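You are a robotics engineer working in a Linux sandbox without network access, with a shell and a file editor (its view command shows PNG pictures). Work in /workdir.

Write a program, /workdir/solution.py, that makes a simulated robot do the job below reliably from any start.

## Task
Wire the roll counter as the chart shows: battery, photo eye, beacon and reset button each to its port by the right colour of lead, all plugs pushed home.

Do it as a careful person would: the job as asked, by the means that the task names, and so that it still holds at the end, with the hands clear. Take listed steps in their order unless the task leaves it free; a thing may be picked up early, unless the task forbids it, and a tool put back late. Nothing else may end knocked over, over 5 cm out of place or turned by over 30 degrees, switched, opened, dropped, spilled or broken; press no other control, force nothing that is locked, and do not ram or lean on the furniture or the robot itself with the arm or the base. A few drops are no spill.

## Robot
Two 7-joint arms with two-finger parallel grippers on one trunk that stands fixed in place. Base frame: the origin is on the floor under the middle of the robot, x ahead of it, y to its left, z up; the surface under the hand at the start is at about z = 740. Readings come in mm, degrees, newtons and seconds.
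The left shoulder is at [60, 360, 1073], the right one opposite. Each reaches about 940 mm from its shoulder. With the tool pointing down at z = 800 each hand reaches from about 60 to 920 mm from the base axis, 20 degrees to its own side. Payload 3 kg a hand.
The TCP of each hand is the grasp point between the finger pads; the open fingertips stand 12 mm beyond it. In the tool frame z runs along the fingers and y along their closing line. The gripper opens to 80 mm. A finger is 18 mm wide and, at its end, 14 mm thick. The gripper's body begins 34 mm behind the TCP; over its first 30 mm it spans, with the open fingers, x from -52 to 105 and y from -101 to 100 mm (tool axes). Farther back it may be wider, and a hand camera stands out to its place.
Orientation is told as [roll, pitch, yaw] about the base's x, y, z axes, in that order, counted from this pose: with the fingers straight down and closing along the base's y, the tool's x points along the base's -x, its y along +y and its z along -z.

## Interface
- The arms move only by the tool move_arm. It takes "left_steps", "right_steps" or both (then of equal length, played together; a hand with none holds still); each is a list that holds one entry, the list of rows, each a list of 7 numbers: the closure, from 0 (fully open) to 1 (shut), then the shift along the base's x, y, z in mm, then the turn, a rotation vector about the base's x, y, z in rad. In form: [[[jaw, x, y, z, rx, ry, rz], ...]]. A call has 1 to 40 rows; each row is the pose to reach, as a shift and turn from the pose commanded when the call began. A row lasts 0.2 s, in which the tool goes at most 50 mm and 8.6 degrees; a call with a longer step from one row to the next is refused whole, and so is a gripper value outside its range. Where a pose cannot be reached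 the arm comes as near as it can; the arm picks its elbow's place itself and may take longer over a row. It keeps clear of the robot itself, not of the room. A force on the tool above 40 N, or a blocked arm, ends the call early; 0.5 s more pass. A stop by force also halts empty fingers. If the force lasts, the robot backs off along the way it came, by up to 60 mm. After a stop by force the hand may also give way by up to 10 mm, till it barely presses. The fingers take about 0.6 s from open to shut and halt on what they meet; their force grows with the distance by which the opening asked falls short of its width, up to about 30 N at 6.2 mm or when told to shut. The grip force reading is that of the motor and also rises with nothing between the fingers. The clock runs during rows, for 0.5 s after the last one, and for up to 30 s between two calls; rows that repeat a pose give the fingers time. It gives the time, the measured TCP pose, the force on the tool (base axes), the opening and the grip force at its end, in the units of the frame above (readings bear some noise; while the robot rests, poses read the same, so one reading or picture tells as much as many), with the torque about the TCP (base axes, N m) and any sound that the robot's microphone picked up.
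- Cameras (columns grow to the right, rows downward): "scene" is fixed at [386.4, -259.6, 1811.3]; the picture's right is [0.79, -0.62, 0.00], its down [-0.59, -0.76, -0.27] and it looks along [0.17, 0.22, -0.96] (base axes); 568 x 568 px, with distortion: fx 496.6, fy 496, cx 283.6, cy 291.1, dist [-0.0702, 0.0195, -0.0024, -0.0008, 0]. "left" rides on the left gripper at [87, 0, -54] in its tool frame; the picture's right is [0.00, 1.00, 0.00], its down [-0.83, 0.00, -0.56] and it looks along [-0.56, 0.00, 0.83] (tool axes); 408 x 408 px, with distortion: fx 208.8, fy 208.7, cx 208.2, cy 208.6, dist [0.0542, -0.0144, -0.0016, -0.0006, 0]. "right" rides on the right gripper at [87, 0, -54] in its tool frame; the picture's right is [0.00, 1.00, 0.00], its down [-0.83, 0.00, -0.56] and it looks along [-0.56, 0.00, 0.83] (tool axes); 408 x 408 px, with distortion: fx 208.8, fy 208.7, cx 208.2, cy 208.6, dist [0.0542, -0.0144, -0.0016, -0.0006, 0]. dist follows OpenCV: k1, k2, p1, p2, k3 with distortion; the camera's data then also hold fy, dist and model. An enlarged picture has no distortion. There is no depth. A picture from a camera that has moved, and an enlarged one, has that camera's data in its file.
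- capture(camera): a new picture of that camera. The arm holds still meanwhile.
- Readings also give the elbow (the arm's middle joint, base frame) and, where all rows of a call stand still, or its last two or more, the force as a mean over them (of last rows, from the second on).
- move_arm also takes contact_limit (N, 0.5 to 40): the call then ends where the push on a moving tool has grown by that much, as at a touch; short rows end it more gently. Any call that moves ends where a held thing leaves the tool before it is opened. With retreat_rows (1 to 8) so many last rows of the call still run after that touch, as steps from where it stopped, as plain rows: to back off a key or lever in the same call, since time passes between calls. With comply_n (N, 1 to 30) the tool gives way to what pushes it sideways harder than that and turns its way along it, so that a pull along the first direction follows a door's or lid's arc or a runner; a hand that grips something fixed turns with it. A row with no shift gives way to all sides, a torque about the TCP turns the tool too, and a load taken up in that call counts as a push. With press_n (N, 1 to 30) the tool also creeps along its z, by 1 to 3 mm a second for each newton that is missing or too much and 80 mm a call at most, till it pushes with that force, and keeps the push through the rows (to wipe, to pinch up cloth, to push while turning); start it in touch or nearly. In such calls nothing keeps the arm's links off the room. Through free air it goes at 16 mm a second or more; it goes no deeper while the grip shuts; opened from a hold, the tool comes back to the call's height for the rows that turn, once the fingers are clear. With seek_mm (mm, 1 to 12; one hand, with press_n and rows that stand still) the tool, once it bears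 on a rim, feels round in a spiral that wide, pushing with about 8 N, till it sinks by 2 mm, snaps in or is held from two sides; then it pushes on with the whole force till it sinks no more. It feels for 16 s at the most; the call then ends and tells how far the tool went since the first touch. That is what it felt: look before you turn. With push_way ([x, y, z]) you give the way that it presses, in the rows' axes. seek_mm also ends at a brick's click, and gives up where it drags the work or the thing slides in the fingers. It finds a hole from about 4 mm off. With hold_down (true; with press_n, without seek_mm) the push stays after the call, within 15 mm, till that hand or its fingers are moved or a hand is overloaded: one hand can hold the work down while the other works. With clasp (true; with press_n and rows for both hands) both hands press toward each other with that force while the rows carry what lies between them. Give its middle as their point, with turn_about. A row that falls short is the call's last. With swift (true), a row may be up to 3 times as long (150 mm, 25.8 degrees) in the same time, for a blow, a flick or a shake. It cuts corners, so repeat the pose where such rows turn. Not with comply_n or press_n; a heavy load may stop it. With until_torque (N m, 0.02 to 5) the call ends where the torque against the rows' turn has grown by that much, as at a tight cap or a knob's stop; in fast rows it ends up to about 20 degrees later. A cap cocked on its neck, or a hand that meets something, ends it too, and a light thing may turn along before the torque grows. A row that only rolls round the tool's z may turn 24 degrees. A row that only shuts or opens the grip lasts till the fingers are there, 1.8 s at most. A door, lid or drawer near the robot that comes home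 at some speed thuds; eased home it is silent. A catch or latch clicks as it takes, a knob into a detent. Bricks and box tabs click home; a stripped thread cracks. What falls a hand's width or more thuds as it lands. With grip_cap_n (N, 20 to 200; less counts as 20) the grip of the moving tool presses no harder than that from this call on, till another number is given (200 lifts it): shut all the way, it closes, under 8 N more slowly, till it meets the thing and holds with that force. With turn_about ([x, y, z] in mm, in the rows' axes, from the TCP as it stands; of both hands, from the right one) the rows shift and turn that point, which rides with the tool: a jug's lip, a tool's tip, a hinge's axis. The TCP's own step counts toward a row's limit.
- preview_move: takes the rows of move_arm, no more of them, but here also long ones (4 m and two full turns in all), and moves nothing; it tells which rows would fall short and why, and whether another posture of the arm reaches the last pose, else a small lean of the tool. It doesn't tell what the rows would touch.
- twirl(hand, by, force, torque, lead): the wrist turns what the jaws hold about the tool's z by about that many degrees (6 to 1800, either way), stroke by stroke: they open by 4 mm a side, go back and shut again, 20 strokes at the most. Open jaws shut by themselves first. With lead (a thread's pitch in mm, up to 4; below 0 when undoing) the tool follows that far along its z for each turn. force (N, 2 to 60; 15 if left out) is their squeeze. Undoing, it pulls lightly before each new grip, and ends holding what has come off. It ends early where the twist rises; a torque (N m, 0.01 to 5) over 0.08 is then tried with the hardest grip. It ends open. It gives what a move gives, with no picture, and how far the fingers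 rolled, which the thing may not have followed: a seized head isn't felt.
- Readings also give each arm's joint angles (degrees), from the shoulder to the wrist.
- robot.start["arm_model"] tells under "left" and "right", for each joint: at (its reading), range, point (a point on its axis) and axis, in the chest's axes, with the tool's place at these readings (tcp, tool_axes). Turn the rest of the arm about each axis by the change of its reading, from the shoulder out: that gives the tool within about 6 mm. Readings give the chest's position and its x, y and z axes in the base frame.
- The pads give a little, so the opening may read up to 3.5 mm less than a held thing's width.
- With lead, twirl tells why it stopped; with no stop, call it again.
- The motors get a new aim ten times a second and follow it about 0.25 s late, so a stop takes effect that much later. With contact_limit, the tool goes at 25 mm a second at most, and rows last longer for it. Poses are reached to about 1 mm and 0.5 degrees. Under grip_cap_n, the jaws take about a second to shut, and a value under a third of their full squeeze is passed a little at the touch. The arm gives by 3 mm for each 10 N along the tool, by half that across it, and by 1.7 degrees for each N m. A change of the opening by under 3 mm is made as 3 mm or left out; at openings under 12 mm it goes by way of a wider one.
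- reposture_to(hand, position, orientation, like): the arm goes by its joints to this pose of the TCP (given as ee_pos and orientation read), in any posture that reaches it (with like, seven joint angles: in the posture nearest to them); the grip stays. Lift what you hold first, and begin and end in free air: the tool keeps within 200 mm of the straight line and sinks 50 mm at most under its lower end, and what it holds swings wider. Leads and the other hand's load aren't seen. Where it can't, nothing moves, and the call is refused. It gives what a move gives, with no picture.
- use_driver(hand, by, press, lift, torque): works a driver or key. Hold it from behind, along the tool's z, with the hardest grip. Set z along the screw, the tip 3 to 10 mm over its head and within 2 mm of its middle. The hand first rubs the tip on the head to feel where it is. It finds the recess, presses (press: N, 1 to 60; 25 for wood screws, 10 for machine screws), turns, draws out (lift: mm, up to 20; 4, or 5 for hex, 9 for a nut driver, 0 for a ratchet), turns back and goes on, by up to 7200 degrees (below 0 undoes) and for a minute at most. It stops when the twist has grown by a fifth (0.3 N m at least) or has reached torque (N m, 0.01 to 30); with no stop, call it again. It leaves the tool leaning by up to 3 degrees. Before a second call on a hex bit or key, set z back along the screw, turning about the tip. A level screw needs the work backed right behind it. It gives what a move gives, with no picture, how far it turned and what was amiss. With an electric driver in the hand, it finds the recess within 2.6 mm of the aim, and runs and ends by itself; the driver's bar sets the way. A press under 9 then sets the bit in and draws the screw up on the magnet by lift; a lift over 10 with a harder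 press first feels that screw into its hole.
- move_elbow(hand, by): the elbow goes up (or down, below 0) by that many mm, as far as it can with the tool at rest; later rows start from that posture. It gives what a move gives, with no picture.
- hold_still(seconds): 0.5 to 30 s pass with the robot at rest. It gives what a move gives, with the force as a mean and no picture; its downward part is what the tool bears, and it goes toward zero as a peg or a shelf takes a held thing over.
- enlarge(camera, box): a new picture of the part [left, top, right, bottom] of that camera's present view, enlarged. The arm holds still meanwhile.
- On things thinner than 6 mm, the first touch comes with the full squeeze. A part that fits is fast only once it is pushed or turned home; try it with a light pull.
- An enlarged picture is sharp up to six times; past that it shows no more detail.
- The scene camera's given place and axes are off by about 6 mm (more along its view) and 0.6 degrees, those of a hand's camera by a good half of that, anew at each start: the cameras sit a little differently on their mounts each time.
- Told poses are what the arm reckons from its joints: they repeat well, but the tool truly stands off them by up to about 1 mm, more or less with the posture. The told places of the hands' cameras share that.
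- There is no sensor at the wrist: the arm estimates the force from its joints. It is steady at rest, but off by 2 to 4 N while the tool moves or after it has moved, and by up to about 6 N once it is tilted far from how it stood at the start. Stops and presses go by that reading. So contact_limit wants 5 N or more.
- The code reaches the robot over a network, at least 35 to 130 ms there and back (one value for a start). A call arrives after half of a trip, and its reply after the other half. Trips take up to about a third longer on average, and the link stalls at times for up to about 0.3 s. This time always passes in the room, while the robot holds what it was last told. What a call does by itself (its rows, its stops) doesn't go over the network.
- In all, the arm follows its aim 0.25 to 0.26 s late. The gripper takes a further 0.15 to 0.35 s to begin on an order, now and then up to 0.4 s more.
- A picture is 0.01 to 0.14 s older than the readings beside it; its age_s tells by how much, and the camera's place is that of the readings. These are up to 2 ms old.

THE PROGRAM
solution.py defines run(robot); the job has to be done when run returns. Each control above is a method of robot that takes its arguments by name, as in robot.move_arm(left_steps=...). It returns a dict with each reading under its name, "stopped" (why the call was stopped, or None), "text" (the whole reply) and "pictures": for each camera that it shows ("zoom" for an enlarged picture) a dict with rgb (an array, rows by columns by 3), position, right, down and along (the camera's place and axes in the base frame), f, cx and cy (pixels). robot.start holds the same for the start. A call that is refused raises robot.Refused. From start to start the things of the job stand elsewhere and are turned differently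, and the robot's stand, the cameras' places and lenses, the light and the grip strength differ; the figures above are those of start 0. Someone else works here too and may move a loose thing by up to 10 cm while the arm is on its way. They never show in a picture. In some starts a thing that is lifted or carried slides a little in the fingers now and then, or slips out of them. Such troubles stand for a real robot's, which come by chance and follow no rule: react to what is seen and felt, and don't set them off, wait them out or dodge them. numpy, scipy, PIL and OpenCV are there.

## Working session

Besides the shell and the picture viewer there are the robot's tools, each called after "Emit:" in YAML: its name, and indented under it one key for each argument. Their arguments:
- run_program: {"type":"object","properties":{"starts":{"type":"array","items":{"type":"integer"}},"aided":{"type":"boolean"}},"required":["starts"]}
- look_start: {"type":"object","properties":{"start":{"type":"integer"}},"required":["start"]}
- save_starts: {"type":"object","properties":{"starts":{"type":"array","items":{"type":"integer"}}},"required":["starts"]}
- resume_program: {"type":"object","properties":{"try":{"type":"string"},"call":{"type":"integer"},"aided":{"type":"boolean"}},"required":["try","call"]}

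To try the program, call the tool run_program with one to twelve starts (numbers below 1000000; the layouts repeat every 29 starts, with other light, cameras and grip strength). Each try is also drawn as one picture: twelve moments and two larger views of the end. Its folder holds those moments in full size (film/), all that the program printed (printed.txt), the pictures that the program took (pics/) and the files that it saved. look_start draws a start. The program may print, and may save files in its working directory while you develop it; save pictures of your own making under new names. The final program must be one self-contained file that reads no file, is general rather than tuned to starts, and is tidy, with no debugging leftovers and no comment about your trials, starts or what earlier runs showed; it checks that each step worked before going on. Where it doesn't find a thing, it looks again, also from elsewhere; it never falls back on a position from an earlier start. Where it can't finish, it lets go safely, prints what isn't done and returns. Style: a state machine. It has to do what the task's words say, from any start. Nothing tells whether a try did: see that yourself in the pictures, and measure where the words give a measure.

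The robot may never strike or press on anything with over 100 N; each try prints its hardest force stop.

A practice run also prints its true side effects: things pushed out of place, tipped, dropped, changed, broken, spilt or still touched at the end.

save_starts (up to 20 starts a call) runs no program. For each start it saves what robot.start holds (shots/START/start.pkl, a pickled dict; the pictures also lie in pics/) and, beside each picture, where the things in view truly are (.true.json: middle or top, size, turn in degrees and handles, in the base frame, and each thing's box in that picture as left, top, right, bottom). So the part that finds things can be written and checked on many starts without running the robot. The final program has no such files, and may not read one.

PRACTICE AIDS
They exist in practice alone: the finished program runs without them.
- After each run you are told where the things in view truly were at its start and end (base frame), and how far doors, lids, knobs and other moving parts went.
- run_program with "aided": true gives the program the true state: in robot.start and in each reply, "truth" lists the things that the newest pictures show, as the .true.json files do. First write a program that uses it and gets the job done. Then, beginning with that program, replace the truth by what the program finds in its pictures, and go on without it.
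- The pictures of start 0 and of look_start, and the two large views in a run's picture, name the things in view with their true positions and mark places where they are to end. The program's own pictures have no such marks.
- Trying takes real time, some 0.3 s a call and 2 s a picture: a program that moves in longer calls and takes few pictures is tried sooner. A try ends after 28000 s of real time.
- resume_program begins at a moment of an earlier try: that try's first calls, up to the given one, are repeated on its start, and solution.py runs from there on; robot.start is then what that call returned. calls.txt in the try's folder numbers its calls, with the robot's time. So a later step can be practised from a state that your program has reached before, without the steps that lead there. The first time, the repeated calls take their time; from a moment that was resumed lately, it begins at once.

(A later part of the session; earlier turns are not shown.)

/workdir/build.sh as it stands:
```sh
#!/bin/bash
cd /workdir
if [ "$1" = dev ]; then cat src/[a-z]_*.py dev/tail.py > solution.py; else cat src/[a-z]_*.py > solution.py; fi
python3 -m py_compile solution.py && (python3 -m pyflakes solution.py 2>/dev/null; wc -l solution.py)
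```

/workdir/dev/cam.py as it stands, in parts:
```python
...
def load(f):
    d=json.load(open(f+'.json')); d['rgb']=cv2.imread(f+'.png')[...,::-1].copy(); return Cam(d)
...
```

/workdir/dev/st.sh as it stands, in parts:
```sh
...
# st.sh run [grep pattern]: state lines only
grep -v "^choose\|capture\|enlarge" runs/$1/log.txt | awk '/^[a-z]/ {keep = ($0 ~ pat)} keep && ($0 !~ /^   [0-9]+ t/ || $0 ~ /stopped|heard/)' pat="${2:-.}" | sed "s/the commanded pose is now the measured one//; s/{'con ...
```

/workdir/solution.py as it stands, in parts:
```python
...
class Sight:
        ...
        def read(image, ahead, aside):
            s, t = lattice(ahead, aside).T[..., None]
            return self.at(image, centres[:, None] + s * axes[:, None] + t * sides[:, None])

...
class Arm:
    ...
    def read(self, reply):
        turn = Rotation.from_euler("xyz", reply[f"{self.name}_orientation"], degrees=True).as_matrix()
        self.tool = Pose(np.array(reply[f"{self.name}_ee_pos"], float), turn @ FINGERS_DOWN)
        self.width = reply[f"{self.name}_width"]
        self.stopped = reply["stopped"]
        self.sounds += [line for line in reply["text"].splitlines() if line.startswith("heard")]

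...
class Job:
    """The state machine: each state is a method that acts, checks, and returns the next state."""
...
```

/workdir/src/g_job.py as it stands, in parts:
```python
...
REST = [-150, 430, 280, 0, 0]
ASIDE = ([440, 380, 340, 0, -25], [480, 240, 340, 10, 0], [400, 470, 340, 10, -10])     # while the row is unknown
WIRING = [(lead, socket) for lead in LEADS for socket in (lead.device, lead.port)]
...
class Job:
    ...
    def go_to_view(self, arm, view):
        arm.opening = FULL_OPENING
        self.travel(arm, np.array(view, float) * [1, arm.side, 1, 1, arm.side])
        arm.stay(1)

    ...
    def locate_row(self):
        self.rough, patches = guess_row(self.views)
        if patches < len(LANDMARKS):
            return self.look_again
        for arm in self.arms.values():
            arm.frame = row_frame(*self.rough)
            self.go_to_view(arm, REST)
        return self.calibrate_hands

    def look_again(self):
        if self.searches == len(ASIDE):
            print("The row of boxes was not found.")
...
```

```bash
cd /workdir && cat > dev/t11.py <<'EOF'
import pickle,sys
L=pickle.load(open(f'/workdir/runs/{sys.argv[1]}/log.pkl','rb'))
last=None
for e in L:
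    for t in e['truth'] or []:
        if t['name']=='red plug' and abs(t['centre'][2]-780)<3 and t['centre'][0]>685 and abs(t['centre'][1]-float(sys.argv[2]))<4:
            k=(tuple(t['centre']),t['yaw'],t['tilt'])
            if k!=last: print(e['n'],e['state'],e['lead'],k)
            last=k
EOF
python3 dev/t11.py 016_start292 325; for r in 291 295 303 304; do echo == $r; grep -B9 "pop" runs/016_start$r/log.txt | grep -v "capture\|enlarge" | sed "s/the commanded pose is now the measured one//; s/{'contact_limit': \([0-9]*\)}/CL\1/; s/  */ /g" | cut -c1-170 | head -24; done; grep -h "stopped" runs/016_start295/log.txt | grep -v CL | cut -c1-250 | grep -v contact_limit
```

```text
139 insert red ((695.0, 325.0, 780.0), -87.0, 89)
140 insert red ((695.0, 325.0, 780.0), -88.0, 89)
166 carry red ((694.0, 325.0, 780.0), -88.0, 90)
== 291
 167 t234.5 l 1r [-109.7 329.9 250.2 0.1 0. ] F [1.2, 1.3, 0.7] w 79.5 g 0.1 
shift_lead yellow SENSOR t234.5 truth (-42 101 11 y-38 t71) (-14 142 40 y0 t90)
 seen [-91. 124.6] y-7 222
 take [-164.6 120.9 13.3 0. 9. ] open 23 thick 5.0
 171 t240.3 l 10r [-164.2 120.5 32.5 -0. 9. ] F [0.2, -0.4, -1.4] w 22.9 g 0.0 
 172 t241.8 l 1r [-164.8 121.1 13.4 0.1 9. ] F [0.1, 3.7, 0.0] w 22.9 g 0.0 CL8 
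 173 t243.2 l 2r [-164.7 121.2 13.3 0.1 9. ] F [0.4, 4.1, 0.0] w 3.1 g 36.2 
 174 t245.1 l 6r [-189.8 195.3 28.6 -0. 29. ] F [-0.2, -0.6, 1.7] w 3.0 g 37.0 heard: pop
== 295
 184 t243.3 r 1r [-129.7 -120.2 250.3 0.1 -0.2] F [0.0, -0.3, -1.6] w 79.6 g 0.1 
shift_lead blue LAMP t243.3 truth (-15 -144 40 y0 t91) (-39 -114 11 y31 t70)
 seen [ -32.8 -110.8] y30 284
 take [-131. -129. 13.3 0. -8.4] open 23 thick 5.0
 188 t248.0 r 7r [-131.1 -128.2 33.4 -0.2 -8. ] F [-0.5, 1.6, -1.1] w 23.0 g 0.0 
 189 t249.4 r 1r [-131.2 -129.1 13.9 0.1 -8.5] F [1.4, -0.2, -1.0] w 23.0 g 0.1 CL8 
 190 t250.5 r 2r [-131.2 -129.1 13.9 0.1 -8.5] F [1.2, -0.3, -1.1] w 3.6 g 23.7 
 191 t253.1 r 10r [-187.6 -265.7 27.6 -0.4 34. ] F [-1.4, 1.3, -1.9] w 3.6 g 24.5 heard: pop
--
lay_out_afresh green RESET t460.0 truth (-24 -226 40 y1 t90) (-100 -164 8 y69 t84)
 seen [ -98.9 -162.5] y66 284
unplug green RESET t460.0 truth (-24 -226 40 y1 t90) (-100 -164 8 y69 t84)
 take [ -24. -225. 49.6 25. 0. ] open 26 thick 14.0
 341 t463.5 r 7r [ -23.8 -224.6 70.4 24.9 -0.2] F [-1.6, -0.3, 0.4] w 26.0 g 0.1 
 342 t464.9 r 1r [ -23.8 -225.7 48.2 24.8 -0.3] F [0.1, -0.5, -2.2] w 26.0 g 0.1 CL8 
 343 t466.2 r 2r [ -23.9 -225.7 48.2 25.2 -0.1] F [-0.3, -0.2, -0.7] w 12.9 g 24.2 
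 344 t469.2 r 12r [ -69.3 -225.5 48.9 24.8 -0.2] F [1.2, 0.8, -1.7] w 12.9 g 23.7 heard: pop
== 303
 122 t151.2 l 1r [-109.9 329.7 249.5 0.1 -0.1] F [-0.9, -1.0, -2.0] w 79.9 g 0.1 
shift_lead red 12 V t151.2 truth (-61 193 11 y-32 t72) (-15 225 40 y0 t90)
 seen [-54.4 188.4] y-20 215
 take [-134.6 188.3 13.3 0. 22.9] open 23 thick 5.0
 126 t155.8 l 8r [-134.5 188. 33.2 -0.1 23. ] F [0.2, -3.0, -1.4] w 22.9 g 0.1 
 127 t157.2 l 1r [-134.6 188.4 12.9 -0. 22.9] F [-1.0, -1.8, 0.9] w 22.9 g 0.2 CL8 
 128 t158.4 l 2r [-134.6 188.4 13. -0. 22.9] F [-0.8, -1.5, 0.8] w 3.0 g 35.3 
 129 t160.8 l 9r [-134.2 63.9 29.3 -0. 22.6] F [-0.6, -0.1, -0.4] w 2.6 g 35.0 heard: pop
== 304
 87 t107.6 l 1r [-110.3 329.4 250.6 -0. -0.1] F [-1.1, -0.8, -0.4] w 79.6 g 0.2 
shift_lead red 12 V t107.6 truth (-33 174 9 y-31 t79) (-17 225 39 y0 t91)
 seen [-29.6 171.3] y-24 282
 take [-153.7 206.3 13.3 0. 2.1] open 23 thick 5.0
 91 t112.0 l 8r [-153.4 205.4 32.9 0.3 1.9] F [-1.6, 0.2, 1.8] w 23.4 g 0.1 
 92 t113.3 l 1r [-153.8 207.4 13.9 -0. 1.9] F [-1.7, -1.0, 2.0] w 23.4 g 0.1 CL8 
 93 t114.7 l 2r [-153.7 207.8 13.9 -0.2 2.3] F [-2.1, -0.9, 1.7] w 3.2 g 27.9 
 94 t117.6 l 11r [-188.1 370. 28.3 0.1 -41.8] F [-0.3, -0.5, -1.0] w 3.2 g 27.0 heard: pop
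   325 t442.8 r 13r [-118.  -273.9   37.    15.6   -8.9] F [4.6, 3.9, -0.5] w 3.6 g 24.1  stopped in row 8 (right hand): the force on the tool passed its limit at 45 N (the readings are from after the stop); the commanded pose is now the measured one
```

```bash
cd /workdir && grep -l "^look_again" runs/*/log.txt; cat > dev/tail_look.py <<'EOF'


# ---- dev: make the first searches fail, and the last resort too on some starts
_guess = guess_row
_cnt = dict(n=0, fail=None)
def guess_row(views):
    if _cnt["fail"] is None:
        _cnt["fail"] = 1 + int(views[0].rgb.sum()) % 4
        print("forced failures", _cnt["fail"])
    rough, patches = _guess(views)
    _cnt["n"] += 1
    print("guess", rough, patches)
    return rough, (0 if _cnt["n"] <= _cnt["fail"] else patches)
def _stop(self):
    print("row", self.arms["left"].frame.p); return self.finish
_stop.__name__ = "choose_socket"
Job.choose_socket = _stop
EOF
./build.sh dev && cat dev/tail_look.py >> solution.py && python3 -m py_compile solution.py
```

```text
1360 solution.py
```

Emit:
run_program:
  starts: [310,311,312,313,314,330]
  aided: true

```text
start 310: the program ran to its end; ended at 33 s after 35 calls; force stops 0; side effects: none; picture: runs/017_start310/film.png
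truly, at the start (base frame, mm): blue lead middle [830.0, -425.0, 743.0]; blue plug middle [914.0, -341.0, 747.0], turned -56.0 degrees; blue plug middle [938.0, -377.0, 747.0], turned -56.0 degrees; red lead middle [552.0, 327.0, 743.0]; red plug middle [665.0, 301.0, 747.0], turned -113.0 degrees; red plug middle [648.0, 261.0, 747.0], turned -113.0 degrees; green lead middle [695.0, -380.0, 743.0]; green plug middle [813.0, -335.0, 747.0], turned -79.0 degrees; green plug middle [821.0, -378.0, 747.0], turned -79.0 degrees; yellow lead middle [710.0, 406.0, 743.0]; yellow plug middle [827.0, 423.0, 747.0], turned -92.0 degrees; yellow plug middle [825.0, 379.0, 747.0], turned -92.0 degrees
truly, at the end (base frame, mm): blue lead middle [830.0, -425.0, 743.0]; blue plug middle [914.0, -341.0, 747.0], turned -56.0 degrees; blue plug middle [938.0, -377.0, 747.0], turned -56.0 degrees; red lead middle [552.0, 327.0, 743.0]; red plug middle [665.0, 301.0, 747.0], turned -113.0 degrees; red plug middle [648.0, 261.0, 747.0], turned -113.0 degrees; green lead middle [695.0, -380.0, 743.0]; green plug middle [813.0, -335.0, 747.0], turned -79.0 degrees; green plug middle [821.0, -378.0, 747.0], turned -79.0 degrees; yellow lead middle [710.0, 406.0, 743.0]
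forced failures 1
guess [710.  -3.  -1.] 3
guess [710.  -6.   0.] 3
row [709.2   0.7 739.6]
Not done: the red lead is not home in the battery socket.
Not done: the red lead is not home in the 12 V socket.
Not done: the yellow lead is not home in the photo eye socket.
Not done: the yellow lead is not home in the SENSOR socket.
Not done: the blue lead is not home in the beacon socket.
Not done: the blue lead is not home in the LAMP socket.
Not done: the green lead is not home in the reset button socket.
Not done: the green lead is not home in the RESET socket.
L 0 t 32.7

start 311: the program ran to its end; ended at 11 s after 15 calls; force stops 0; side effects: none; picture: runs/017_start311/film.png
truly, at the start (base frame, mm): blue lead middle [796.0, -353.0, 743.0]; blue plug middle [900.0, -305.0, 747.0], turned -113.0 degrees; blue plug middle [883.0, -346.0, 747.0], turned -113.0 degrees; red lead middle [796.0, 331.0, 743.0]; red plug middle [911.0, 326.0, 747.0], turned -103.0 degrees; red plug middle [902.0, 284.0, 747.0], turned -103.0 degrees; green lead middle [616.0, -353.0, 743.0]; green plug middle [737.0, -315.0, 747.0], turned -83.0 degrees; green plug middle [742.0, -359.0, 747.0], turned -83.0 degrees; yellow lead middle [627.0, 368.0, 743.0]; yellow plug middle [714.0, 449.0, 747.0], turned -58.0 degrees; yellow plug middle [737.0, 411.0, 747.0], turned -58.0 degrees
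truly, at the end (base frame, mm): blue lead middle [796.0, -353.0, 743.0]; blue plug middle [900.0, -305.0, 747.0], turned -113.0 degrees; blue plug middle [883.0, -346.0, 747.0], turned -113.0 degrees; red lead middle [796.0, 331.0, 743.0]; red plug middle [911.0, 326.0, 747.0], turned -103.0 degrees; red plug middle [902.0, 284.0, 747.0], turned -103.0 degrees; green lead middle [616.0, -353.0, 743.0]; green plug middle [737.0, -315.0, 747.0], turned -83.0 degrees; green plug middle [742.0, -359.0, 747.0], turned -83.0 degrees; yellow lead middle [627.0, 368.0, 743.0]; yellow plug middle [714.0, 449.0, 747.0], turned -58.0 degrees; yellow plug middle [737.0, 411.0, 747.0], turned -58.0 degrees
forced failures 4
guess [707. -16.   0.] 3
guess [707. -16.  -1.] 3
guess [710.  -6.   1.] 3
guess [719.  -3.   0.] 2
The row of boxes was not found.
Not done: the red lead is not home in the battery socket.
Not done: the red lead is not home in the 12 V socket.
Not done: the yellow lead is not home in the photo eye socket.
Not done: the yellow lead is not home in the SENSOR socket.
Not done: the blue lead is not home in the beacon socket.
Not done: the blue lead is not home in the LAMP socket.
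Not done: the green lead is not home in the reset button socket.
Not done: the green lead is not home in the RESET socket.
LLLL 0 t 10.7

start 312: the program ran to its end; ended at 34 s after 35 calls; force stops 0; side effects: none; picture: runs/017_start312/film.png
truly, at the start (base frame, mm): blue lead middle [534.0, -443.0, 742.0]; blue plug middle [650.0, -421.0, 747.0], turned -90.0 degrees; blue plug middle [650.0, -465.0, 747.0], turned -90.0 degrees; red lead middle [546.0, 300.0, 743.0]; red plug middle [660.0, 281.0, 747.0], turned -110.0 degrees; red plug middle [644.0, 240.0, 747.0], turned -110.0 degrees; green lead middle [773.0, -428.0, 743.0]; green plug middle [856.0, -333.0, 747.0], turned -51.0 degrees; green plug middle [883.0, -368.0, 747.0], turned -51.0 degrees; yellow lead middle [685.0, 323.0, 743.0]; yellow plug middle [803.0, 330.0, 747.0], turned -97.0 degrees; yellow plug middle [798.0, 287.0, 747.0], turned -97.0 degrees
truly, at the end (base frame, mm): blue lead middle [534.0, -443.0, 742.0]; blue plug middle [650.0, -421.0, 747.0], turned -90.0 degrees; blue plug middle [650.0, -465.0, 747.0], turned -90.0 degrees; red lead middle [546.0, 300.0, 743.0]; red plug middle [660.0, 281.0, 747.0], turned -110.0 degrees; red plug middle [644.0, 240.0, 747.0], turned -110.0 degrees; green lead middle [773.0, -428.0, 743.0]; green plug middle [856.0, -333.0, 747.0], turned -51.0 degrees; green plug middle [883.0, -368.0, 747.0], turned -51.0 degrees; yellow lead middle [685.0, 323.0, 743.0]; yellow plug middle [803.0, 330.0, 747.0], turned -97.0 degrees; yellow plug middle [798.0, 287.0, 747.0], turned -97.0 degrees
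forced failures 1
guess [707.   0.   1.] 3
guess [707.   0.   0.] 3
row [708.9   1.1 739.8]
Not done: the red lead is not home in the battery socket.
Not done: the red lead is not home in the 12 V socket.
Not done: the yellow lead is not home in the photo eye socket.
Not done: the yellow lead is not home in the SENSOR socket.
Not done: the blue lead is not home in the beacon socket.
Not done: the blue lead is not home in the LAMP socket.
Not done: the green lead is not home in the reset button socket.
Not done: the green lead is not home in the RESET socket.
L 0 t 34.3

start 313: the program ran to its end; ended at 40 s after 40 calls; force stops 0; side effects: none; picture: runs/017_start313/film.png
truly, at the start (base frame, mm): blue lead middle [799.0, -233.0, 743.0]; blue plug middle [918.0, -211.0, 747.0], turned -101.0 degrees; blue plug middle [910.0, -254.0, 747.0], turned -101.0 degrees; red lead middle [605.0, 388.0, 743.0]; red plug middle [716.0, 419.0, 747.0], turned -85.0 degrees; red plug middle [720.0, 376.0, 747.0], turned -85.0 degrees; green lead middle [541.0, -262.0, 743.0]; green plug middle [666.0, -245.0, 747.0], turned -92.0 degrees; green plug middle [664.0, -289.0, 747.0], turned -92.0 degrees; yellow lead middle [724.0, 457.0, 743.0]; yellow plug middle [841.0, 465.0, 747.0], turned -95.0 degrees; yellow plug middle [837.0, 421.0, 747.0], turned -95.0 degrees
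truly, at the end (base frame, mm): blue lead middle [799.0, -233.0, 743.0]; blue plug middle [918.0, -211.0, 747.0], turned -101.0 degrees; blue plug middle [910.0, -254.0, 747.0], turned -101.0 degrees; red lead middle [605.0, 388.0, 743.0]; red plug middle [716.0, 419.0, 747.0], turned -85.0 degrees; red plug middle [720.0, 376.0, 747.0], turned -85.0 degrees; green lead middle [541.0, -262.0, 743.0]; green plug middle [666.0, -245.0, 747.0], turned -92.0 degrees; green plug middle [664.0, -289.0, 747.0], turned -92.0 degrees; yellow lead middle [724.0, 457.0, 743.0]
forced failures 2
guess [706.  45.   0.] 3
guess [710.  45.   0.] 3
guess [710.  48.   0.] 3
row [709.5  50.1 740.1]
Not done: the red lead is not home in the battery socket.
Not done: the red lead is not home in the 12 V socket.
Not done: the yellow lead is not home in the photo eye socket.
Not done: the yellow lead is not home in the SENSOR socket.
Not done: the blue lead is not home in the beacon socket.
Not done: the blue lead is not home in the LAMP socket.
Not done: the green lead is not home in the reset button socket.
Not done: the green lead is not home in the RESET socket.
LL 0 t 39.8

start 314: the program ran to its end; ended at 39 s after 40 calls; force stops 0; side effects: none; picture: runs/017_start314/film.png
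truly, at the start (base frame, mm): blue lead middle [628.0, -430.0, 743.0]; blue plug middle [745.0, -412.0, 747.0], turned -92.0 degrees; blue plug middle [744.0, -456.0, 747.0], turned -92.0 degrees; red lead middle [771.0, 275.0, 743.0]; red plug middle [865.0, 292.0, 747.0], turned -62.0 degrees; red plug middle [886.0, 253.0, 747.0], turned -62.0 degrees; green lead middle [754.0, -288.0, 743.0]; green plug middle [881.0, -304.0, 747.0], turned -125.0 degrees; green plug middle [855.0, -340.0, 747.0], turned -125.0 degrees; yellow lead middle [701.0, 388.0, 743.0]; yellow plug middle [786.0, 471.0, 747.0], turned -56.0 degrees; yellow plug middle [810.0, 434.0, 747.0], turned -56.0 degrees
truly, at the end (base frame, mm): blue lead middle [628.0, -430.0, 743.0]; blue plug middle [745.0, -412.0, 747.0], turned -92.0 degrees; blue plug middle [744.0, -456.0, 747.0], turned -92.0 degrees; red lead middle [771.0, 275.0, 743.0]; red plug middle [865.0, 292.0, 747.0], turned -62.0 degrees; red plug middle [886.0, 253.0, 747.0], turned -62.0 degrees; green lead middle [754.0, -288.0, 743.0]; green plug middle [881.0, -304.0, 747.0], turned -125.0 degrees; green plug middle [855.0, -340.0, 747.0], turned -125.0 degrees; yellow lead middle [701.0, 388.0, 743.0]; yellow plug middle [786.0, 471.0, 747.0], turned -56.0 degrees; yellow plug middle [810.0, 434.0, 747.0], turned -56.0 degrees
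forced failures 2
guess [719.  -3.  -1.] 3
guess [719.  -3.   0.] 3
guess [719.  -3.   0.] 3
row [710.   -0.5 740.4]
Not done: the red lead is not home in the battery socket.
Not done: the red lead is not home in the 12 V socket.
Not done: the yellow lead is not home in the photo eye socket.
Not done: the yellow lead is not home in the SENSOR socket.
Not done: the blue lead is not home in the beacon socket.
Not done: the blue lead is not home in the LAMP socket.
Not done: the green lead is not home in the reset button socket.
Not done: the green lead is not home in the RESET socket.
LL 0 t 38.8

start 330: the program ran to its end; ended at 41 s after 41 calls; force stops 0; side effects: none; picture: runs/017_start330/film.png
truly, at the start (base frame, mm): blue lead middle [818.0, -389.0, 743.0]; blue plug middle [927.0, -343.0, 747.0], turned -78.0 degrees; blue plug middle [936.0, -386.0, 747.0], turned -78.0 degrees; red lead middle [666.0, 376.0, 743.0]; red plug middle [779.0, 399.0, 747.0], turned -89.0 degrees; red plug middle [780.0, 355.0, 747.0], turned -89.0 degrees; green lead middle [756.0, -309.0, 743.0]; green plug middle [864.0, -243.0, 747.0], turned -69.0 degrees; green plug middle [879.0, -284.0, 747.0], turned -69.0 degrees; yellow lead middle [731.0, 533.0, 743.0]; yellow plug middle [839.0, 486.0, 747.0], turned -124.0 degrees; yellow plug middle [815.0, 449.0, 747.0], turned -124.0 degrees
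truly, at the end (base frame, mm): blue lead middle [818.0, -389.0, 743.0]; blue plug middle [927.0, -343.0, 747.0], turned -78.0 degrees; blue plug middle [936.0, -386.0, 747.0], turned -78.0 degrees; red lead middle [666.0, 376.0, 743.0]; red plug middle [779.0, 399.0, 747.0], turned -89.0 degrees; red plug middle [780.0, 355.0, 747.0], turned -89.0 degrees; green lead middle [756.0, -309.0, 743.0]; green plug middle [864.0, -243.0, 747.0], turned -69.0 degrees; green plug middle [879.0, -284.0, 747.0], turned -69.0 degrees; yellow lead middle [731.0, 533.0, 743.0]; yellow plug middle [839.0, 486.0, 747.0], turned -124.0 degrees; yellow plug middle [815.0, 449.0, 747.0], turned -124.0 degrees
forced failures 3
guess [764.  42.   0.] 3
guess [764.  42.   0.] 3
guess [764.  45.  -1.] 3
guess [767.  42.   0.] 3
row [759.6  49.9 740.5]
Not done: the red lead is not home in the battery socket.
Not done: the red lead is not home in the 12 V socket.
Not done: the yellow lead is not home in the photo eye socket.
Not done: the yellow lead is not home in the SENSOR socket.
Not done: the blue lead is not home in the beacon socket.
Not done: the blue lead is not home in the LAMP socket.
Not done: the green lead is not home in the reset button socket.
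Not done: the green lead is not home in the RESET socket.
LLL 0 t 40.8
```

```bash
cd /workdir && python3 - <<'EOF'
p='src/g_job.py'; s=open(p).read()
old='''        for arm in self.arms.values():
            if self.rough is not None and self.searches < len(ASIDE):
                self.go_to_view(arm, REST)
        for lead, socket in WIRING:
            if socket not in self.checked:
                print(f"Not done: the {lead.colour} lead is not home in the {socket} socket.")
'''
new='''        if self.arm:
            self.go_to_view(self.arm, REST)
        for lead, socket in WIRING:
            if socket not in self.checked:
                print(f"Not done: the {lead.colour} lead was not seen to be home in the {socket} socket.")
'''
assert old in s
open(p,'w').write(s.replace(old,new))
EOF
./build.sh && grep -n "open(\|pickle\|truth\|print(\|import " solution.py; awk 'length>124' solution.py | wc -l; grep -n -i "trial\|start [0-9]\|layout\|earlier\|debug\|TODO" solution.py; python3 - <<'EOF'
import ast,re
src=open('/workdir/solution.py').read()
t=ast.parse(src)
names=[n.name for n in ast.walk(t) if isinstance(n,(ast.FunctionDef,ast.ClassDef))]
names+=[x.id for n in t.body if isinstance(n,ast.Assign) for tg in n.targets for x in ast.walk(tg) if isinstance(x,ast.Name)]
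print('unused:',[n for n in set(names) if len(re.findall(r'\b'+n+r'\b',src))<2])
import random
random.seed(11)
L=list(range(29)); random.shuffle(L)
print([29*random.randrange(20,30000)+l for l in L])
EOF
md5sum solution.py; cp solution.py dev/final_018.py
```

```text
1296 solution.py
8:from dataclasses import dataclass
10:import cv2
11:import numpy as np
12:from scipy import ndimage, optimize, sparse, spatial
13:from scipy.spatial.transform import Rotation
984:                print(f"A move was refused: {refusal}")
1109:            print("The row of boxes was not found.")
1291:                print(f"Not done: the {lead.colour} lead was not seen to be home in the {socket} socket.")
0
unused: ['__matmul__']
[790943, 502666, 60593, 57170, 34465, 181318, 836410, 230486, 570392, 29145, 740001, 441439, 310621, 419199, 562143, 801099, 186199, 493885, 222626, 609034, 280088, 475502, 4946, 630108, 81344, 435169, 622821, 264913, 387135]
9d0cc6fc80b2ca6ffbd3f1546ef2f3c1  solution.py
```

Emit:
run_program:
  starts: [790943,502666,60593,57170,34465,181318,836410,230486,570392,29145,740001,441439]

```text
start 790943: the program ran to its end; ended at 416 s after 302 calls; force stops 0; side effects: none; picture: runs/018_start790943/film.png
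truly, at the start (base frame, mm): blue lead middle [603.0, -496.0, 743.0]; blue plug middle [715.0, -459.0, 747.0], turned -83.0 degrees; blue plug middle [721.0, -503.0, 747.0], turned -83.0 degrees; red lead middle [768.0, 200.0, 792.0]; red plug middle [829.0, 266.0, 747.0], turned -57.0 degrees; red plug middle [853.0, 229.0, 747.0], turned -57.0 degrees; green lead middle [559.0, -307.0, 743.0]; green plug middle [678.0, -347.0, 747.0], turned -119.0 degrees; green plug middle [657.0, -386.0, 747.0], turned -119.0 degrees; yellow lead middle [658.0, 299.0, 743.0]; yellow plug middle [748.0, 375.0, 747.0], turned -60.0 degrees; yellow plug middle [770.0, 337.0, 747.0], turned -60.0 degrees
truly, at the end (base frame, mm): blue lead middle [608.0, -87.0, 773.0]; blue plug middle [697.0, -193.0, 780.0], turned -90.0 degrees; blue plug middle [697.0, 18.0, 780.0], turned -90.0 degrees; red lead middle [639.0, 69.0, 772.0]; red plug middle [695.0, 175.0, 780.0], turned -89.0 degrees; red plug middle [695.0, -27.0, 780.0], turned 95.0 degrees; green lead middle [613.0, -172.0, 765.0]; green plug middle [705.0, -275.0, 780.0], turned -90.0 degrees; green plug middle [705.0, -72.0, 780.0], turned -90.0 degrees; yellow lead middle [613.0, -10.0, 768.0]; yellow plug middle [697.0, -117.0, 780.0], turned -91.0 degrees; yellow plug middle [697.0, 93.0, 780.0], turned -90.0 degrees

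start 502666: the program ran to its end; ended at 332 s after 240 calls; force stops 1, the hardest at 40 N; side effects: none; picture: runs/018_start502666/film.png
truly, at the start (base frame, mm): blue lead middle [791.0, -485.0, 743.0]; blue plug middle [877.0, -403.0, 747.0], turned -57.0 degrees; blue plug middle [900.0, -440.0, 747.0], turned -57.0 degrees; red lead middle [723.0, 308.0, 743.0]; red plug middle [835.0, 338.0, 747.0], turned -86.0 degrees; red plug middle [838.0, 294.0, 747.0], turned -86.0 degrees; green lead middle [791.0, -266.0, 743.0]; green plug middle [908.0, -240.0, 747.0], turned -120.0 degrees; green plug middle [886.0, -278.0, 747.0], turned -120.0 degrees; yellow lead middle [794.0, 392.0, 743.0]; yellow plug middle [904.0, 435.0, 747.0], turned -79.0 degrees; yellow plug middle [912.0, 392.0, 747.0], turned -79.0 degrees
truly, at the end (base frame, mm): blue lead middle [607.0, -38.0, 770.0]; blue plug middle [697.0, -143.0, 780.0], turned -90.0 degrees; blue plug middle [697.0, 68.0, 780.0], turned -90.0 degrees; red lead middle [614.0, 120.0, 766.0]; red plug middle [695.0, 23.0, 780.0], turned -90.0 degrees; red plug middle [695.0, 225.0, 780.0], turned -89.0 degrees; green lead middle [616.0, -118.0, 765.0]; green plug middle [705.0, -225.0, 780.0], turned -90.0 degrees; green plug middle [705.0, -22.0, 780.0], turned -90.0 degrees; yellow lead middle [601.0, 48.0, 768.0]; yellow plug middle [697.0, -67.0, 780.0], turned -90.0 degrees; yellow plug middle [697.0, 143.0, 780.0], turned -90.0 degrees

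start 60593: the program ran to its end; ended at 338 s after 251 calls; force stops 0; side effects: none; picture: runs/018_start60593/film.png
truly, at the start (base frame, mm): blue lead middle [744.0, -487.0, 743.0]; blue plug middle [848.0, -432.0, 747.0], turned -73.0 degrees; blue plug middle [861.0, -474.0, 747.0], turned -73.0 degrees; red lead middle [545.0, 250.0, 743.0]; red plug middle [655.0, 286.0, 747.0], turned -82.0 degrees; red plug middle [661.0, 243.0, 747.0], turned -82.0 degrees; green lead middle [720.0, -327.0, 743.0]; green plug middle [843.0, -311.0, 747.0], turned -119.0 degrees; green plug middle [822.0, -350.0, 747.0], turned -119.0 degrees; yellow lead middle [804.0, 368.0, 743.0]; yellow plug middle [919.0, 340.0, 747.0], turned -114.0 degrees; yellow plug middle [901.0, 300.0, 747.0], turned -114.0 degrees
truly, at the end (base frame, mm): blue lead middle [610.0, -87.0, 769.0]; blue plug middle [697.0, -193.0, 780.0], turned -90.0 degrees; blue plug middle [697.0, 18.0, 780.0], turned -90.0 degrees; red lead middle [614.0, 70.0, 765.0]; red plug middle [695.0, -27.0, 780.0], turned -90.0 degrees; red plug middle [695.0, 175.0, 780.0], turned -90.0 degrees; green lead middle [618.0, -178.0, 766.0]; green plug middle [705.0, -274.0, 780.0], turned -91.0 degrees; green plug middle [705.0, -72.0, 780.0], turned -90.0 degrees; yellow lead middle [600.0, -2.0, 768.0]; yellow plug middle [697.0, -117.0, 780.0], turned -90.0 degrees; yellow plug middle [697.0, 93.0, 780.0], turned -90.0 degrees

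start 57170: the program ran to its end; ended at 345 s after 251 calls; force stops 0; side effects: none; picture: runs/018_start57170/film.png
truly, at the start (base frame, mm): blue lead middle [818.0, -389.0, 743.0]; blue plug middle [927.0, -343.0, 747.0], turned -78.0 degrees; blue plug middle [936.0, -386.0, 747.0], turned -78.0 degrees; red lead middle [666.0, 376.0, 743.0]; red plug middle [779.0, 399.0, 747.0], turned -89.0 degrees; red plug middle [780.0, 355.0, 747.0], turned -89.0 degrees; green lead middle [756.0, -309.0, 743.0]; green plug middle [864.0, -243.0, 747.0], turned -69.0 degrees; green plug middle [879.0, -284.0, 747.0], turned -69.0 degrees; yellow lead middle [731.0, 533.0, 743.0]; yellow plug middle [839.0, 486.0, 747.0], turned -124.0 degrees; yellow plug middle [815.0, 449.0, 747.0], turned -124.0 degrees
truly, at the end (base frame, mm): blue lead middle [661.0, 13.0, 769.0]; blue plug middle [747.0, -93.0, 780.0], turned -90.0 degrees; blue plug middle [747.0, 118.0, 780.0], turned -90.0 degrees; red lead middle [665.0, 170.0, 765.0]; red plug middle [745.0, 73.0, 780.0], turned -90.0 degrees; red plug middle [745.0, 275.0, 780.0], turned -90.0 degrees; green lead middle [657.0, -74.0, 770.0]; green plug middle [755.0, -175.0, 780.0], turned -90.0 degrees; green plug middle [755.0, 28.0, 780.0], turned -90.0 degrees; yellow lead middle [651.0, 97.0, 768.0]; yellow plug middle [747.0, -17.0, 780.0], turned -90.0 degrees; yellow plug middle [747.0, 193.0, 780.0], turned -90.0 degrees

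start 34465: the program ran to its end; ended at 396 s after 275 calls; force stops 0; side effects: none; picture: runs/018_start34465/film.png
truly, at the start (base frame, mm): blue lead middle [621.0, -461.0, 743.0]; blue plug middle [710.0, -383.0, 747.0], turned -59.0 degrees; blue plug middle [732.0, -421.0, 747.0], turned -59.0 degrees; red lead middle [619.0, 426.0, 743.0]; red plug middle [730.0, 396.0, 747.0], turned -116.0 degrees; red plug middle [711.0, 356.0, 747.0], turned -116.0 degrees; green lead middle [778.0, -225.0, 743.0]; green plug middle [904.0, -213.0, 747.0], turned -116.0 degrees; green plug middle [885.0, -253.0, 747.0], turned -116.0 degrees; yellow lead middle [756.0, 357.0, 747.0]; yellow plug middle [873.0, 365.0, 747.0], turned -97.0 degrees; yellow plug middle [868.0, 322.0, 747.0], turned -97.0 degrees
truly, at the end (base frame, mm): blue lead middle [610.0, 13.0, 770.0]; blue plug middle [697.0, -93.0, 780.0], turned -90.0 degrees; blue plug middle [697.0, 118.0, 780.0], turned -90.0 degrees; red lead middle [614.0, 173.0, 761.0]; red plug middle [695.0, 73.0, 780.0], turned -90.0 degrees; red plug middle [695.0, 275.0, 780.0], turned -89.0 degrees; green lead middle [614.0, -69.0, 766.0]; green plug middle [705.0, -175.0, 780.0], turned -90.0 degrees; green plug middle [705.0, 28.0, 780.0], turned -90.0 degrees; yellow lead middle [610.0, 90.0, 769.0]; yellow plug middle [697.0, -17.0, 780.0], turned -90.0 degrees; yellow plug middle [697.0, 193.0, 780.0], turned -89.0 degrees

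start 181318: the program ran to its end; ended at 329 s after 245 calls; force stops 0; side effects: none; picture: runs/018_start181318/film.png
truly, at the start (base frame, mm): blue lead middle [754.0, -509.0, 743.0]; blue plug middle [844.0, -433.0, 747.0], turned -61.0 degrees; blue plug middle [866.0, -472.0, 747.0], turned -61.0 degrees; red lead middle [646.0, 302.0, 743.0]; red plug middle [752.0, 349.0, 747.0], turned -77.0 degrees; red plug middle [762.0, 306.0, 747.0], turned -77.0 degrees; green lead middle [605.0, -273.0, 743.0]; green plug middle [724.0, -315.0, 747.0], turned -120.0 degrees; green plug middle [701.0, -354.0, 747.0], turned -120.0 degrees; yellow lead middle [761.0, 373.0, 743.0]; yellow plug middle [840.0, 358.0, 747.0], turned -66.0 degrees; yellow plug middle [858.0, 318.0, 747.0], turned -66.0 degrees
truly, at the end (base frame, mm): blue lead middle [613.0, -37.0, 766.0]; blue plug middle [697.0, -143.0, 780.0], turned -90.0 degrees; blue plug middle [697.0, 67.0, 780.0], turned -90.0 degrees; red lead middle [613.0, 123.0, 761.0]; red plug middle [695.0, 23.0, 780.0], turned -91.0 degrees; red plug middle [695.0, 225.0, 780.0], turned -89.0 degrees; green lead middle [612.0, -123.0, 765.0]; green plug middle [705.0, -225.0, 780.0], turned -90.0 degrees; green plug middle [705.0, -22.0, 780.0], turned -90.0 degrees; yellow lead middle [621.0, 37.0, 764.0]; yellow plug middle [697.0, -67.0, 780.0], turned -90.0 degrees; yellow plug middle [697.0, 143.0, 780.0], turned -89.0 degrees

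start 836410: the program ran to its end; ended at 465 s after 322 calls; force stops 0; side effects: none; picture: runs/018_start836410/film.png
truly, at the start (base frame, mm): blue lead middle [796.0, -354.0, 743.0]; blue plug middle [900.0, -306.0, 747.0], turned -113.0 degrees; blue plug middle [883.0, -346.0, 747.0], turned -113.0 degrees; red lead middle [796.0, 330.0, 743.0]; red plug middle [912.0, 326.0, 747.0], turned -103.0 degrees; red plug middle [902.0, 283.0, 747.0], turned -103.0 degrees; green lead middle [616.0, -353.0, 743.0]; green plug middle [736.0, -315.0, 747.0], turned -83.0 degrees; green plug middle [742.0, -359.0, 747.0], turned -83.0 degrees; yellow lead middle [628.0, 368.0, 743.0]; yellow plug middle [714.0, 448.0, 747.0], turned -58.0 degrees; yellow plug middle [737.0, 411.0, 747.0], turned -58.0 degrees
truly, at the end (base frame, mm): blue lead middle [618.0, -34.0, 768.0]; blue plug middle [697.0, -143.0, 780.0], turned -91.0 degrees; blue plug middle [697.0, 68.0, 780.0], turned -90.0 degrees; red lead middle [614.0, 123.0, 761.0]; red plug middle [695.0, 23.0, 780.0], turned -90.0 degrees; red plug middle [695.0, 225.0, 780.0], turned -89.0 degrees; green lead middle [613.0, -122.0, 765.0]; green plug middle [705.0, -225.0, 780.0], turned -90.0 degrees; green plug middle [705.0, -22.0, 780.0], turned -90.0 degrees; yellow lead middle [612.0, 39.0, 766.0]; yellow plug middle [697.0, -67.0, 780.0], turned -91.0 degrees; yellow plug middle [697.0, 143.0, 780.0], turned -89.0 degrees

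start 230486: the program ran to its end; ended at 364 s after 263 calls; force stops 0; side effects: none; picture: runs/018_start230486/film.png
truly, at the start (base frame, mm): blue lead middle [799.0, -233.0, 743.0]; blue plug middle [918.0, -211.0, 747.0], turned -101.0 degrees; blue plug middle [910.0, -254.0, 747.0], turned -101.0 degrees; red lead middle [605.0, 388.0, 743.0]; red plug middle [717.0, 419.0, 747.0], turned -85.0 degrees; red plug middle [720.0, 375.0, 747.0], turned -85.0 degrees; green lead middle [541.0, -263.0, 743.0]; green plug middle [666.0, -246.0, 747.0], turned -92.0 degrees; green plug middle [664.0, -289.0, 747.0], turned -92.0 degrees; yellow lead middle [724.0, 457.0, 743.0]; yellow plug middle [841.0, 465.0, 747.0], turned -95.0 degrees; yellow plug middle [837.0, 421.0, 747.0], turned -95.0 degrees
truly, at the end (base frame, mm): blue lead middle [614.0, 16.0, 766.0]; blue plug middle [697.0, -93.0, 780.0], turned -90.0 degrees; blue plug middle [697.0, 117.0, 780.0], turned -90.0 degrees; red lead middle [614.0, 173.0, 760.0]; red plug middle [695.0, 73.0, 780.0], turned -90.0 degrees; red plug middle [695.0, 275.0, 780.0], turned -90.0 degrees; green lead middle [610.0, -73.0, 767.0]; green plug middle [705.0, -175.0, 780.0], turned -90.0 degrees; green plug middle [705.0, 28.0, 780.0], turned -90.0 degrees; yellow lead middle [614.0, 88.0, 764.0]; yellow plug middle [697.0, -17.0, 780.0], turned -90.0 degrees; yellow plug middle [697.0, 193.0, 780.0], turned -90.0 degrees

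start 570392: the program ran to its end; ended at 371 s after 267 calls; force stops 0; side effects: none; picture: runs/018_start570392/film.png
truly, at the start (base frame, mm): blue lead middle [830.0, -425.0, 743.0]; blue plug middle [914.0, -341.0, 747.0], turned -56.0 degrees; blue plug middle [938.0, -377.0, 747.0], turned -56.0 degrees; red lead middle [552.0, 327.0, 743.0]; red plug middle [665.0, 301.0, 747.0], turned -113.0 degrees; red plug middle [648.0, 261.0, 747.0], turned -113.0 degrees; green lead middle [695.0, -380.0, 743.0]; green plug middle [813.0, -335.0, 747.0], turned -79.0 degrees; green plug middle [821.0, -378.0, 747.0], turned -79.0 degrees; yellow lead middle [710.0, 406.0, 743.0]; yellow plug middle [827.0, 423.0, 747.0], turned -92.0 degrees; yellow plug middle [825.0, 379.0, 747.0], turned -92.0 degrees
truly, at the end (base frame, mm): blue lead middle [610.0, -38.0, 769.0]; blue plug middle [697.0, -143.0, 780.0], turned -90.0 degrees; blue plug middle [697.0, 68.0, 780.0], turned -90.0 degrees; red lead middle [614.0, 123.0, 761.0]; red plug middle [695.0, 23.0, 780.0], turned -90.0 degrees; red plug middle [695.0, 225.0, 780.0], turned -90.0 degrees; green lead middle [608.0, -124.0, 770.0]; green plug middle [705.0, -225.0, 780.0], turned -90.0 degrees; green plug middle [705.0, -22.0, 780.0], turned -90.0 degrees; yellow lead middle [611.0, 39.0, 766.0]; yellow plug middle [697.0, -67.0, 780.0], turned -91.0 degrees; yellow plug middle [697.0, 143.0, 780.0], turned -89.0 degrees

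start 29145: the program ran to its end; ended at 306 s after 227 calls; force stops 0; side effects: none; picture: runs/018_start29145/film.png
truly, at the start (base frame, mm): blue lead middle [622.0, -419.0, 743.0]; blue plug middle [739.0, -404.0, 747.0], turned -94.0 degrees; blue plug middle [736.0, -448.0, 747.0], turned -94.0 degrees; red lead middle [738.0, 290.0, 744.0]; red plug middle [848.0, 299.0, 747.0], turned -85.0 degrees; red plug middle [852.0, 256.0, 747.0], turned -85.0 degrees; green lead middle [719.0, -290.0, 743.0]; green plug middle [845.0, -308.0, 747.0], turned -112.0 degrees; green plug middle [828.0, -348.0, 747.0], turned -112.0 degrees; yellow lead middle [775.0, 331.0, 743.0]; yellow plug middle [876.0, 393.0, 747.0], turned -69.0 degrees; yellow plug middle [891.0, 352.0, 747.0], turned -69.0 degrees
truly, at the end (base frame, mm): blue lead middle [612.0, -36.0, 768.0]; blue plug middle [697.0, -143.0, 780.0], turned -90.0 degrees; blue plug middle [697.0, 68.0, 780.0], turned -90.0 degrees; red lead middle [615.0, 121.0, 765.0]; red plug middle [695.0, 23.0, 780.0], turned -90.0 degrees; red plug middle [695.0, 225.0, 780.0], turned -89.0 degrees; green lead middle [610.0, -122.0, 767.0]; green plug middle [705.0, -225.0, 780.0], turned -90.0 degrees; green plug middle [705.0, -22.0, 780.0], turned -90.0 degrees; yellow lead middle [600.0, 47.0, 767.0]; yellow plug middle [697.0, -67.0, 780.0], turned -90.0 degrees; yellow plug middle [697.0, 143.0, 780.0], turned -90.0 degrees

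start 740001: the program ran to its end; ended at 352 s after 258 calls; force stops 0; side effects: none; picture: runs/018_start740001/film.png
truly, at the start (base frame, mm): blue lead middle [703.0, -533.0, 743.0]; blue plug middle [821.0, -525.0, 747.0], turned -98.0 degrees; blue plug middle [815.0, -568.0, 747.0], turned -98.0 degrees; red lead middle [566.0, 297.0, 743.0]; red plug middle [675.0, 258.0, 747.0], turned -121.0 degrees; red plug middle [653.0, 220.0, 747.0], turned -121.0 degrees; green lead middle [691.0, -444.0, 743.0]; green plug middle [806.0, -395.0, 747.0], turned -76.0 degrees; green plug middle [817.0, -438.0, 747.0], turned -77.0 degrees; yellow lead middle [685.0, 380.0, 743.0]; yellow plug middle [803.0, 376.0, 747.0], turned -102.0 degrees; yellow plug middle [793.0, 333.0, 747.0], turned -102.0 degrees
truly, at the end (base frame, mm): blue lead middle [612.0, -137.0, 768.0]; blue plug middle [697.0, -243.0, 780.0], turned -90.0 degrees; blue plug middle [697.0, -32.0, 780.0], turned -90.0 degrees; red lead middle [614.0, 23.0, 761.0]; red plug middle [695.0, -77.0, 779.0], turned -90.0 degrees; red plug middle [695.0, 125.0, 780.0], turned -89.0 degrees; green lead middle [605.0, -226.0, 771.0]; green plug middle [705.0, -325.0, 780.0], turned -90.0 degrees; green plug middle [705.0, -122.0, 780.0], turned -90.0 degrees; yellow lead middle [611.0, -61.0, 766.0]; yellow plug middle [697.0, -167.0, 780.0], turned -91.0 degrees; yellow plug middle [697.0, 43.0, 780.0], turned -89.0 degrees

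start 441439: the program ran to its end; ended at 368 s after 268 calls; force stops 0; side effects: none; picture: runs/018_start441439/film.png
truly, at the start (base frame, mm): blue lead middle [711.0, -456.0, 743.0]; blue plug middle [821.0, -500.0, 747.0], turned -122.0 degrees; blue plug middle [798.0, -537.0, 747.0], turned -122.0 degrees; red lead middle [740.0, 186.0, 743.0]; red plug middle [845.0, 191.0, 747.0], turned -80.0 degrees; red plug middle [853.0, 148.0, 747.0], turned -80.0 degrees; green lead middle [820.0, -450.0, 747.0]; green plug middle [916.0, -375.0, 747.0], turned -53.0 degrees; green plug middle [942.0, -410.0, 747.0], turned -53.0 degrees; yellow lead middle [696.0, 355.0, 743.0]; yellow plug middle [814.0, 350.0, 747.0], turned -103.0 degrees; yellow plug middle [804.0, 308.0, 747.0], turned -103.0 degrees
truly, at the end (base frame, mm): blue lead middle [608.0, -139.0, 770.0]; blue plug middle [697.0, -243.0, 780.0], turned -90.0 degrees; blue plug middle [697.0, -33.0, 780.0], turned -90.0 degrees; red lead middle [616.0, 24.0, 761.0]; red plug middle [695.0, -77.0, 780.0], turned -90.0 degrees; red plug middle [695.0, 125.0, 780.0], turned -90.0 degrees; green lead middle [608.0, -225.0, 771.0]; green plug middle [705.0, -325.0, 780.0], turned -90.0 degrees; green plug middle [705.0, -122.0, 780.0], turned -90.0 degrees; yellow lead middle [612.0, -61.0, 766.0]; yellow plug middle [697.0, -167.0, 780.0], turned -90.0 degrees; yellow plug middle [697.0, 43.0, 780.0], turned -90.0 degrees
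```

View /workdir/runs/018_start790943/film.png

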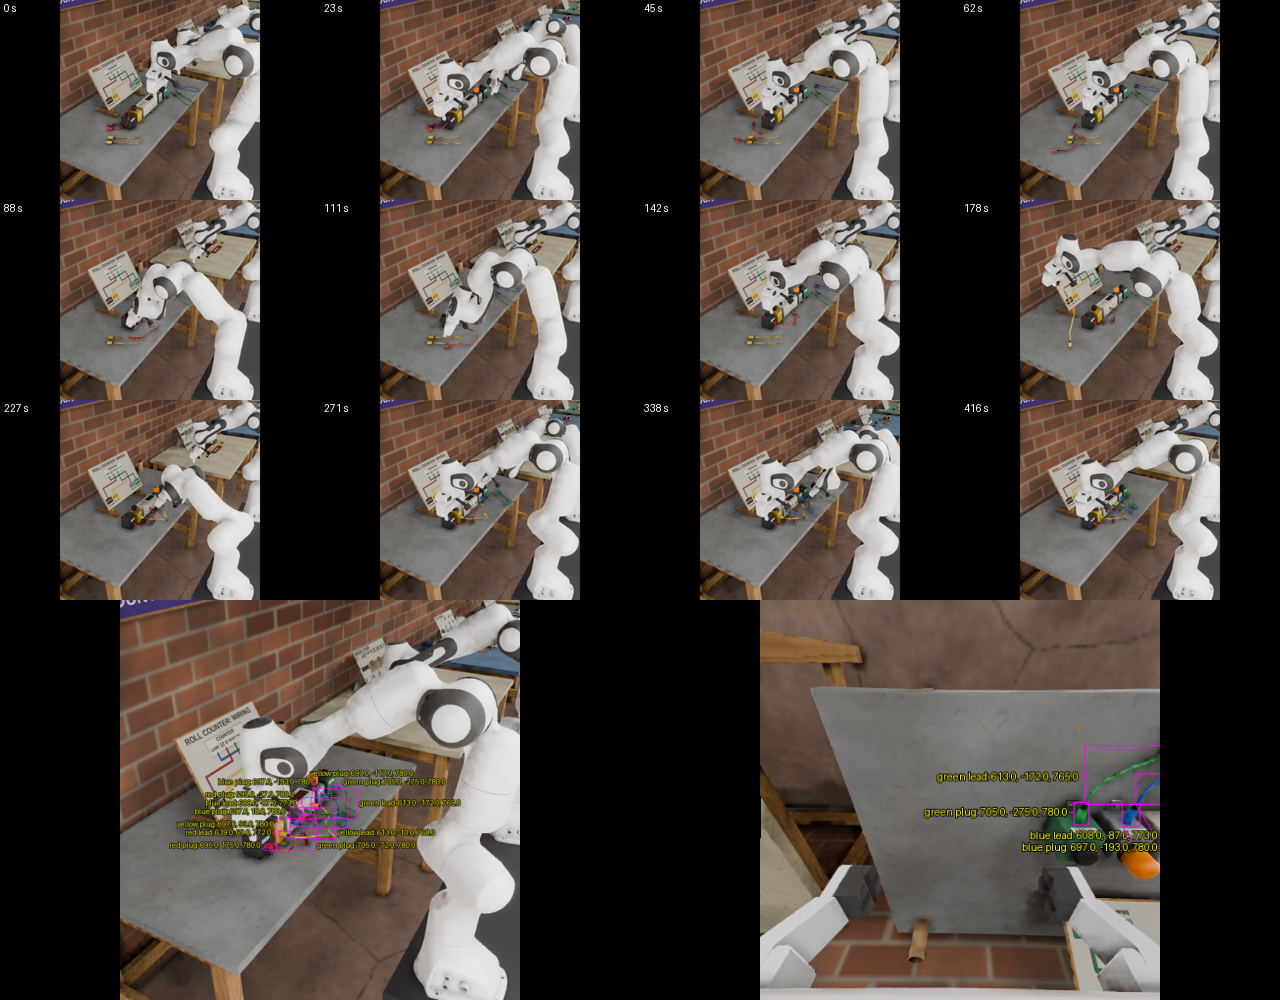

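```bash
cd /workdir && cat runs/018*/printed.txt | head; head -5 runs/018_start502666/calls.txt | cut -c1-300; grep -n -i "stop\|force" runs/018_start502666/calls.txt | cut -c1-300 | head; python3 - <<'EOF'
import glob,os,cv2,numpy as np
F=sorted(glob.glob('/workdir/runs/018_start790943/pics/*zoom*.png'),key=lambda f:int(os.path.basename(f).split('_')[0]))[-8:]
ims=[cv2.resize(cv2.imread(f)[::-1,::-1],(340,340)) for f in F]
cv2.imwrite('/workdir/view/a.png',np.vstack([np.hstack(ims[:4]),np.hstack(ims[4:])]))
EOF
```

```text
1 1.6 s move_arm
2 2.4 s move_arm
3 3.9 s move_arm
4 4.7 s move_arm
5 6.6 s move_arm
```

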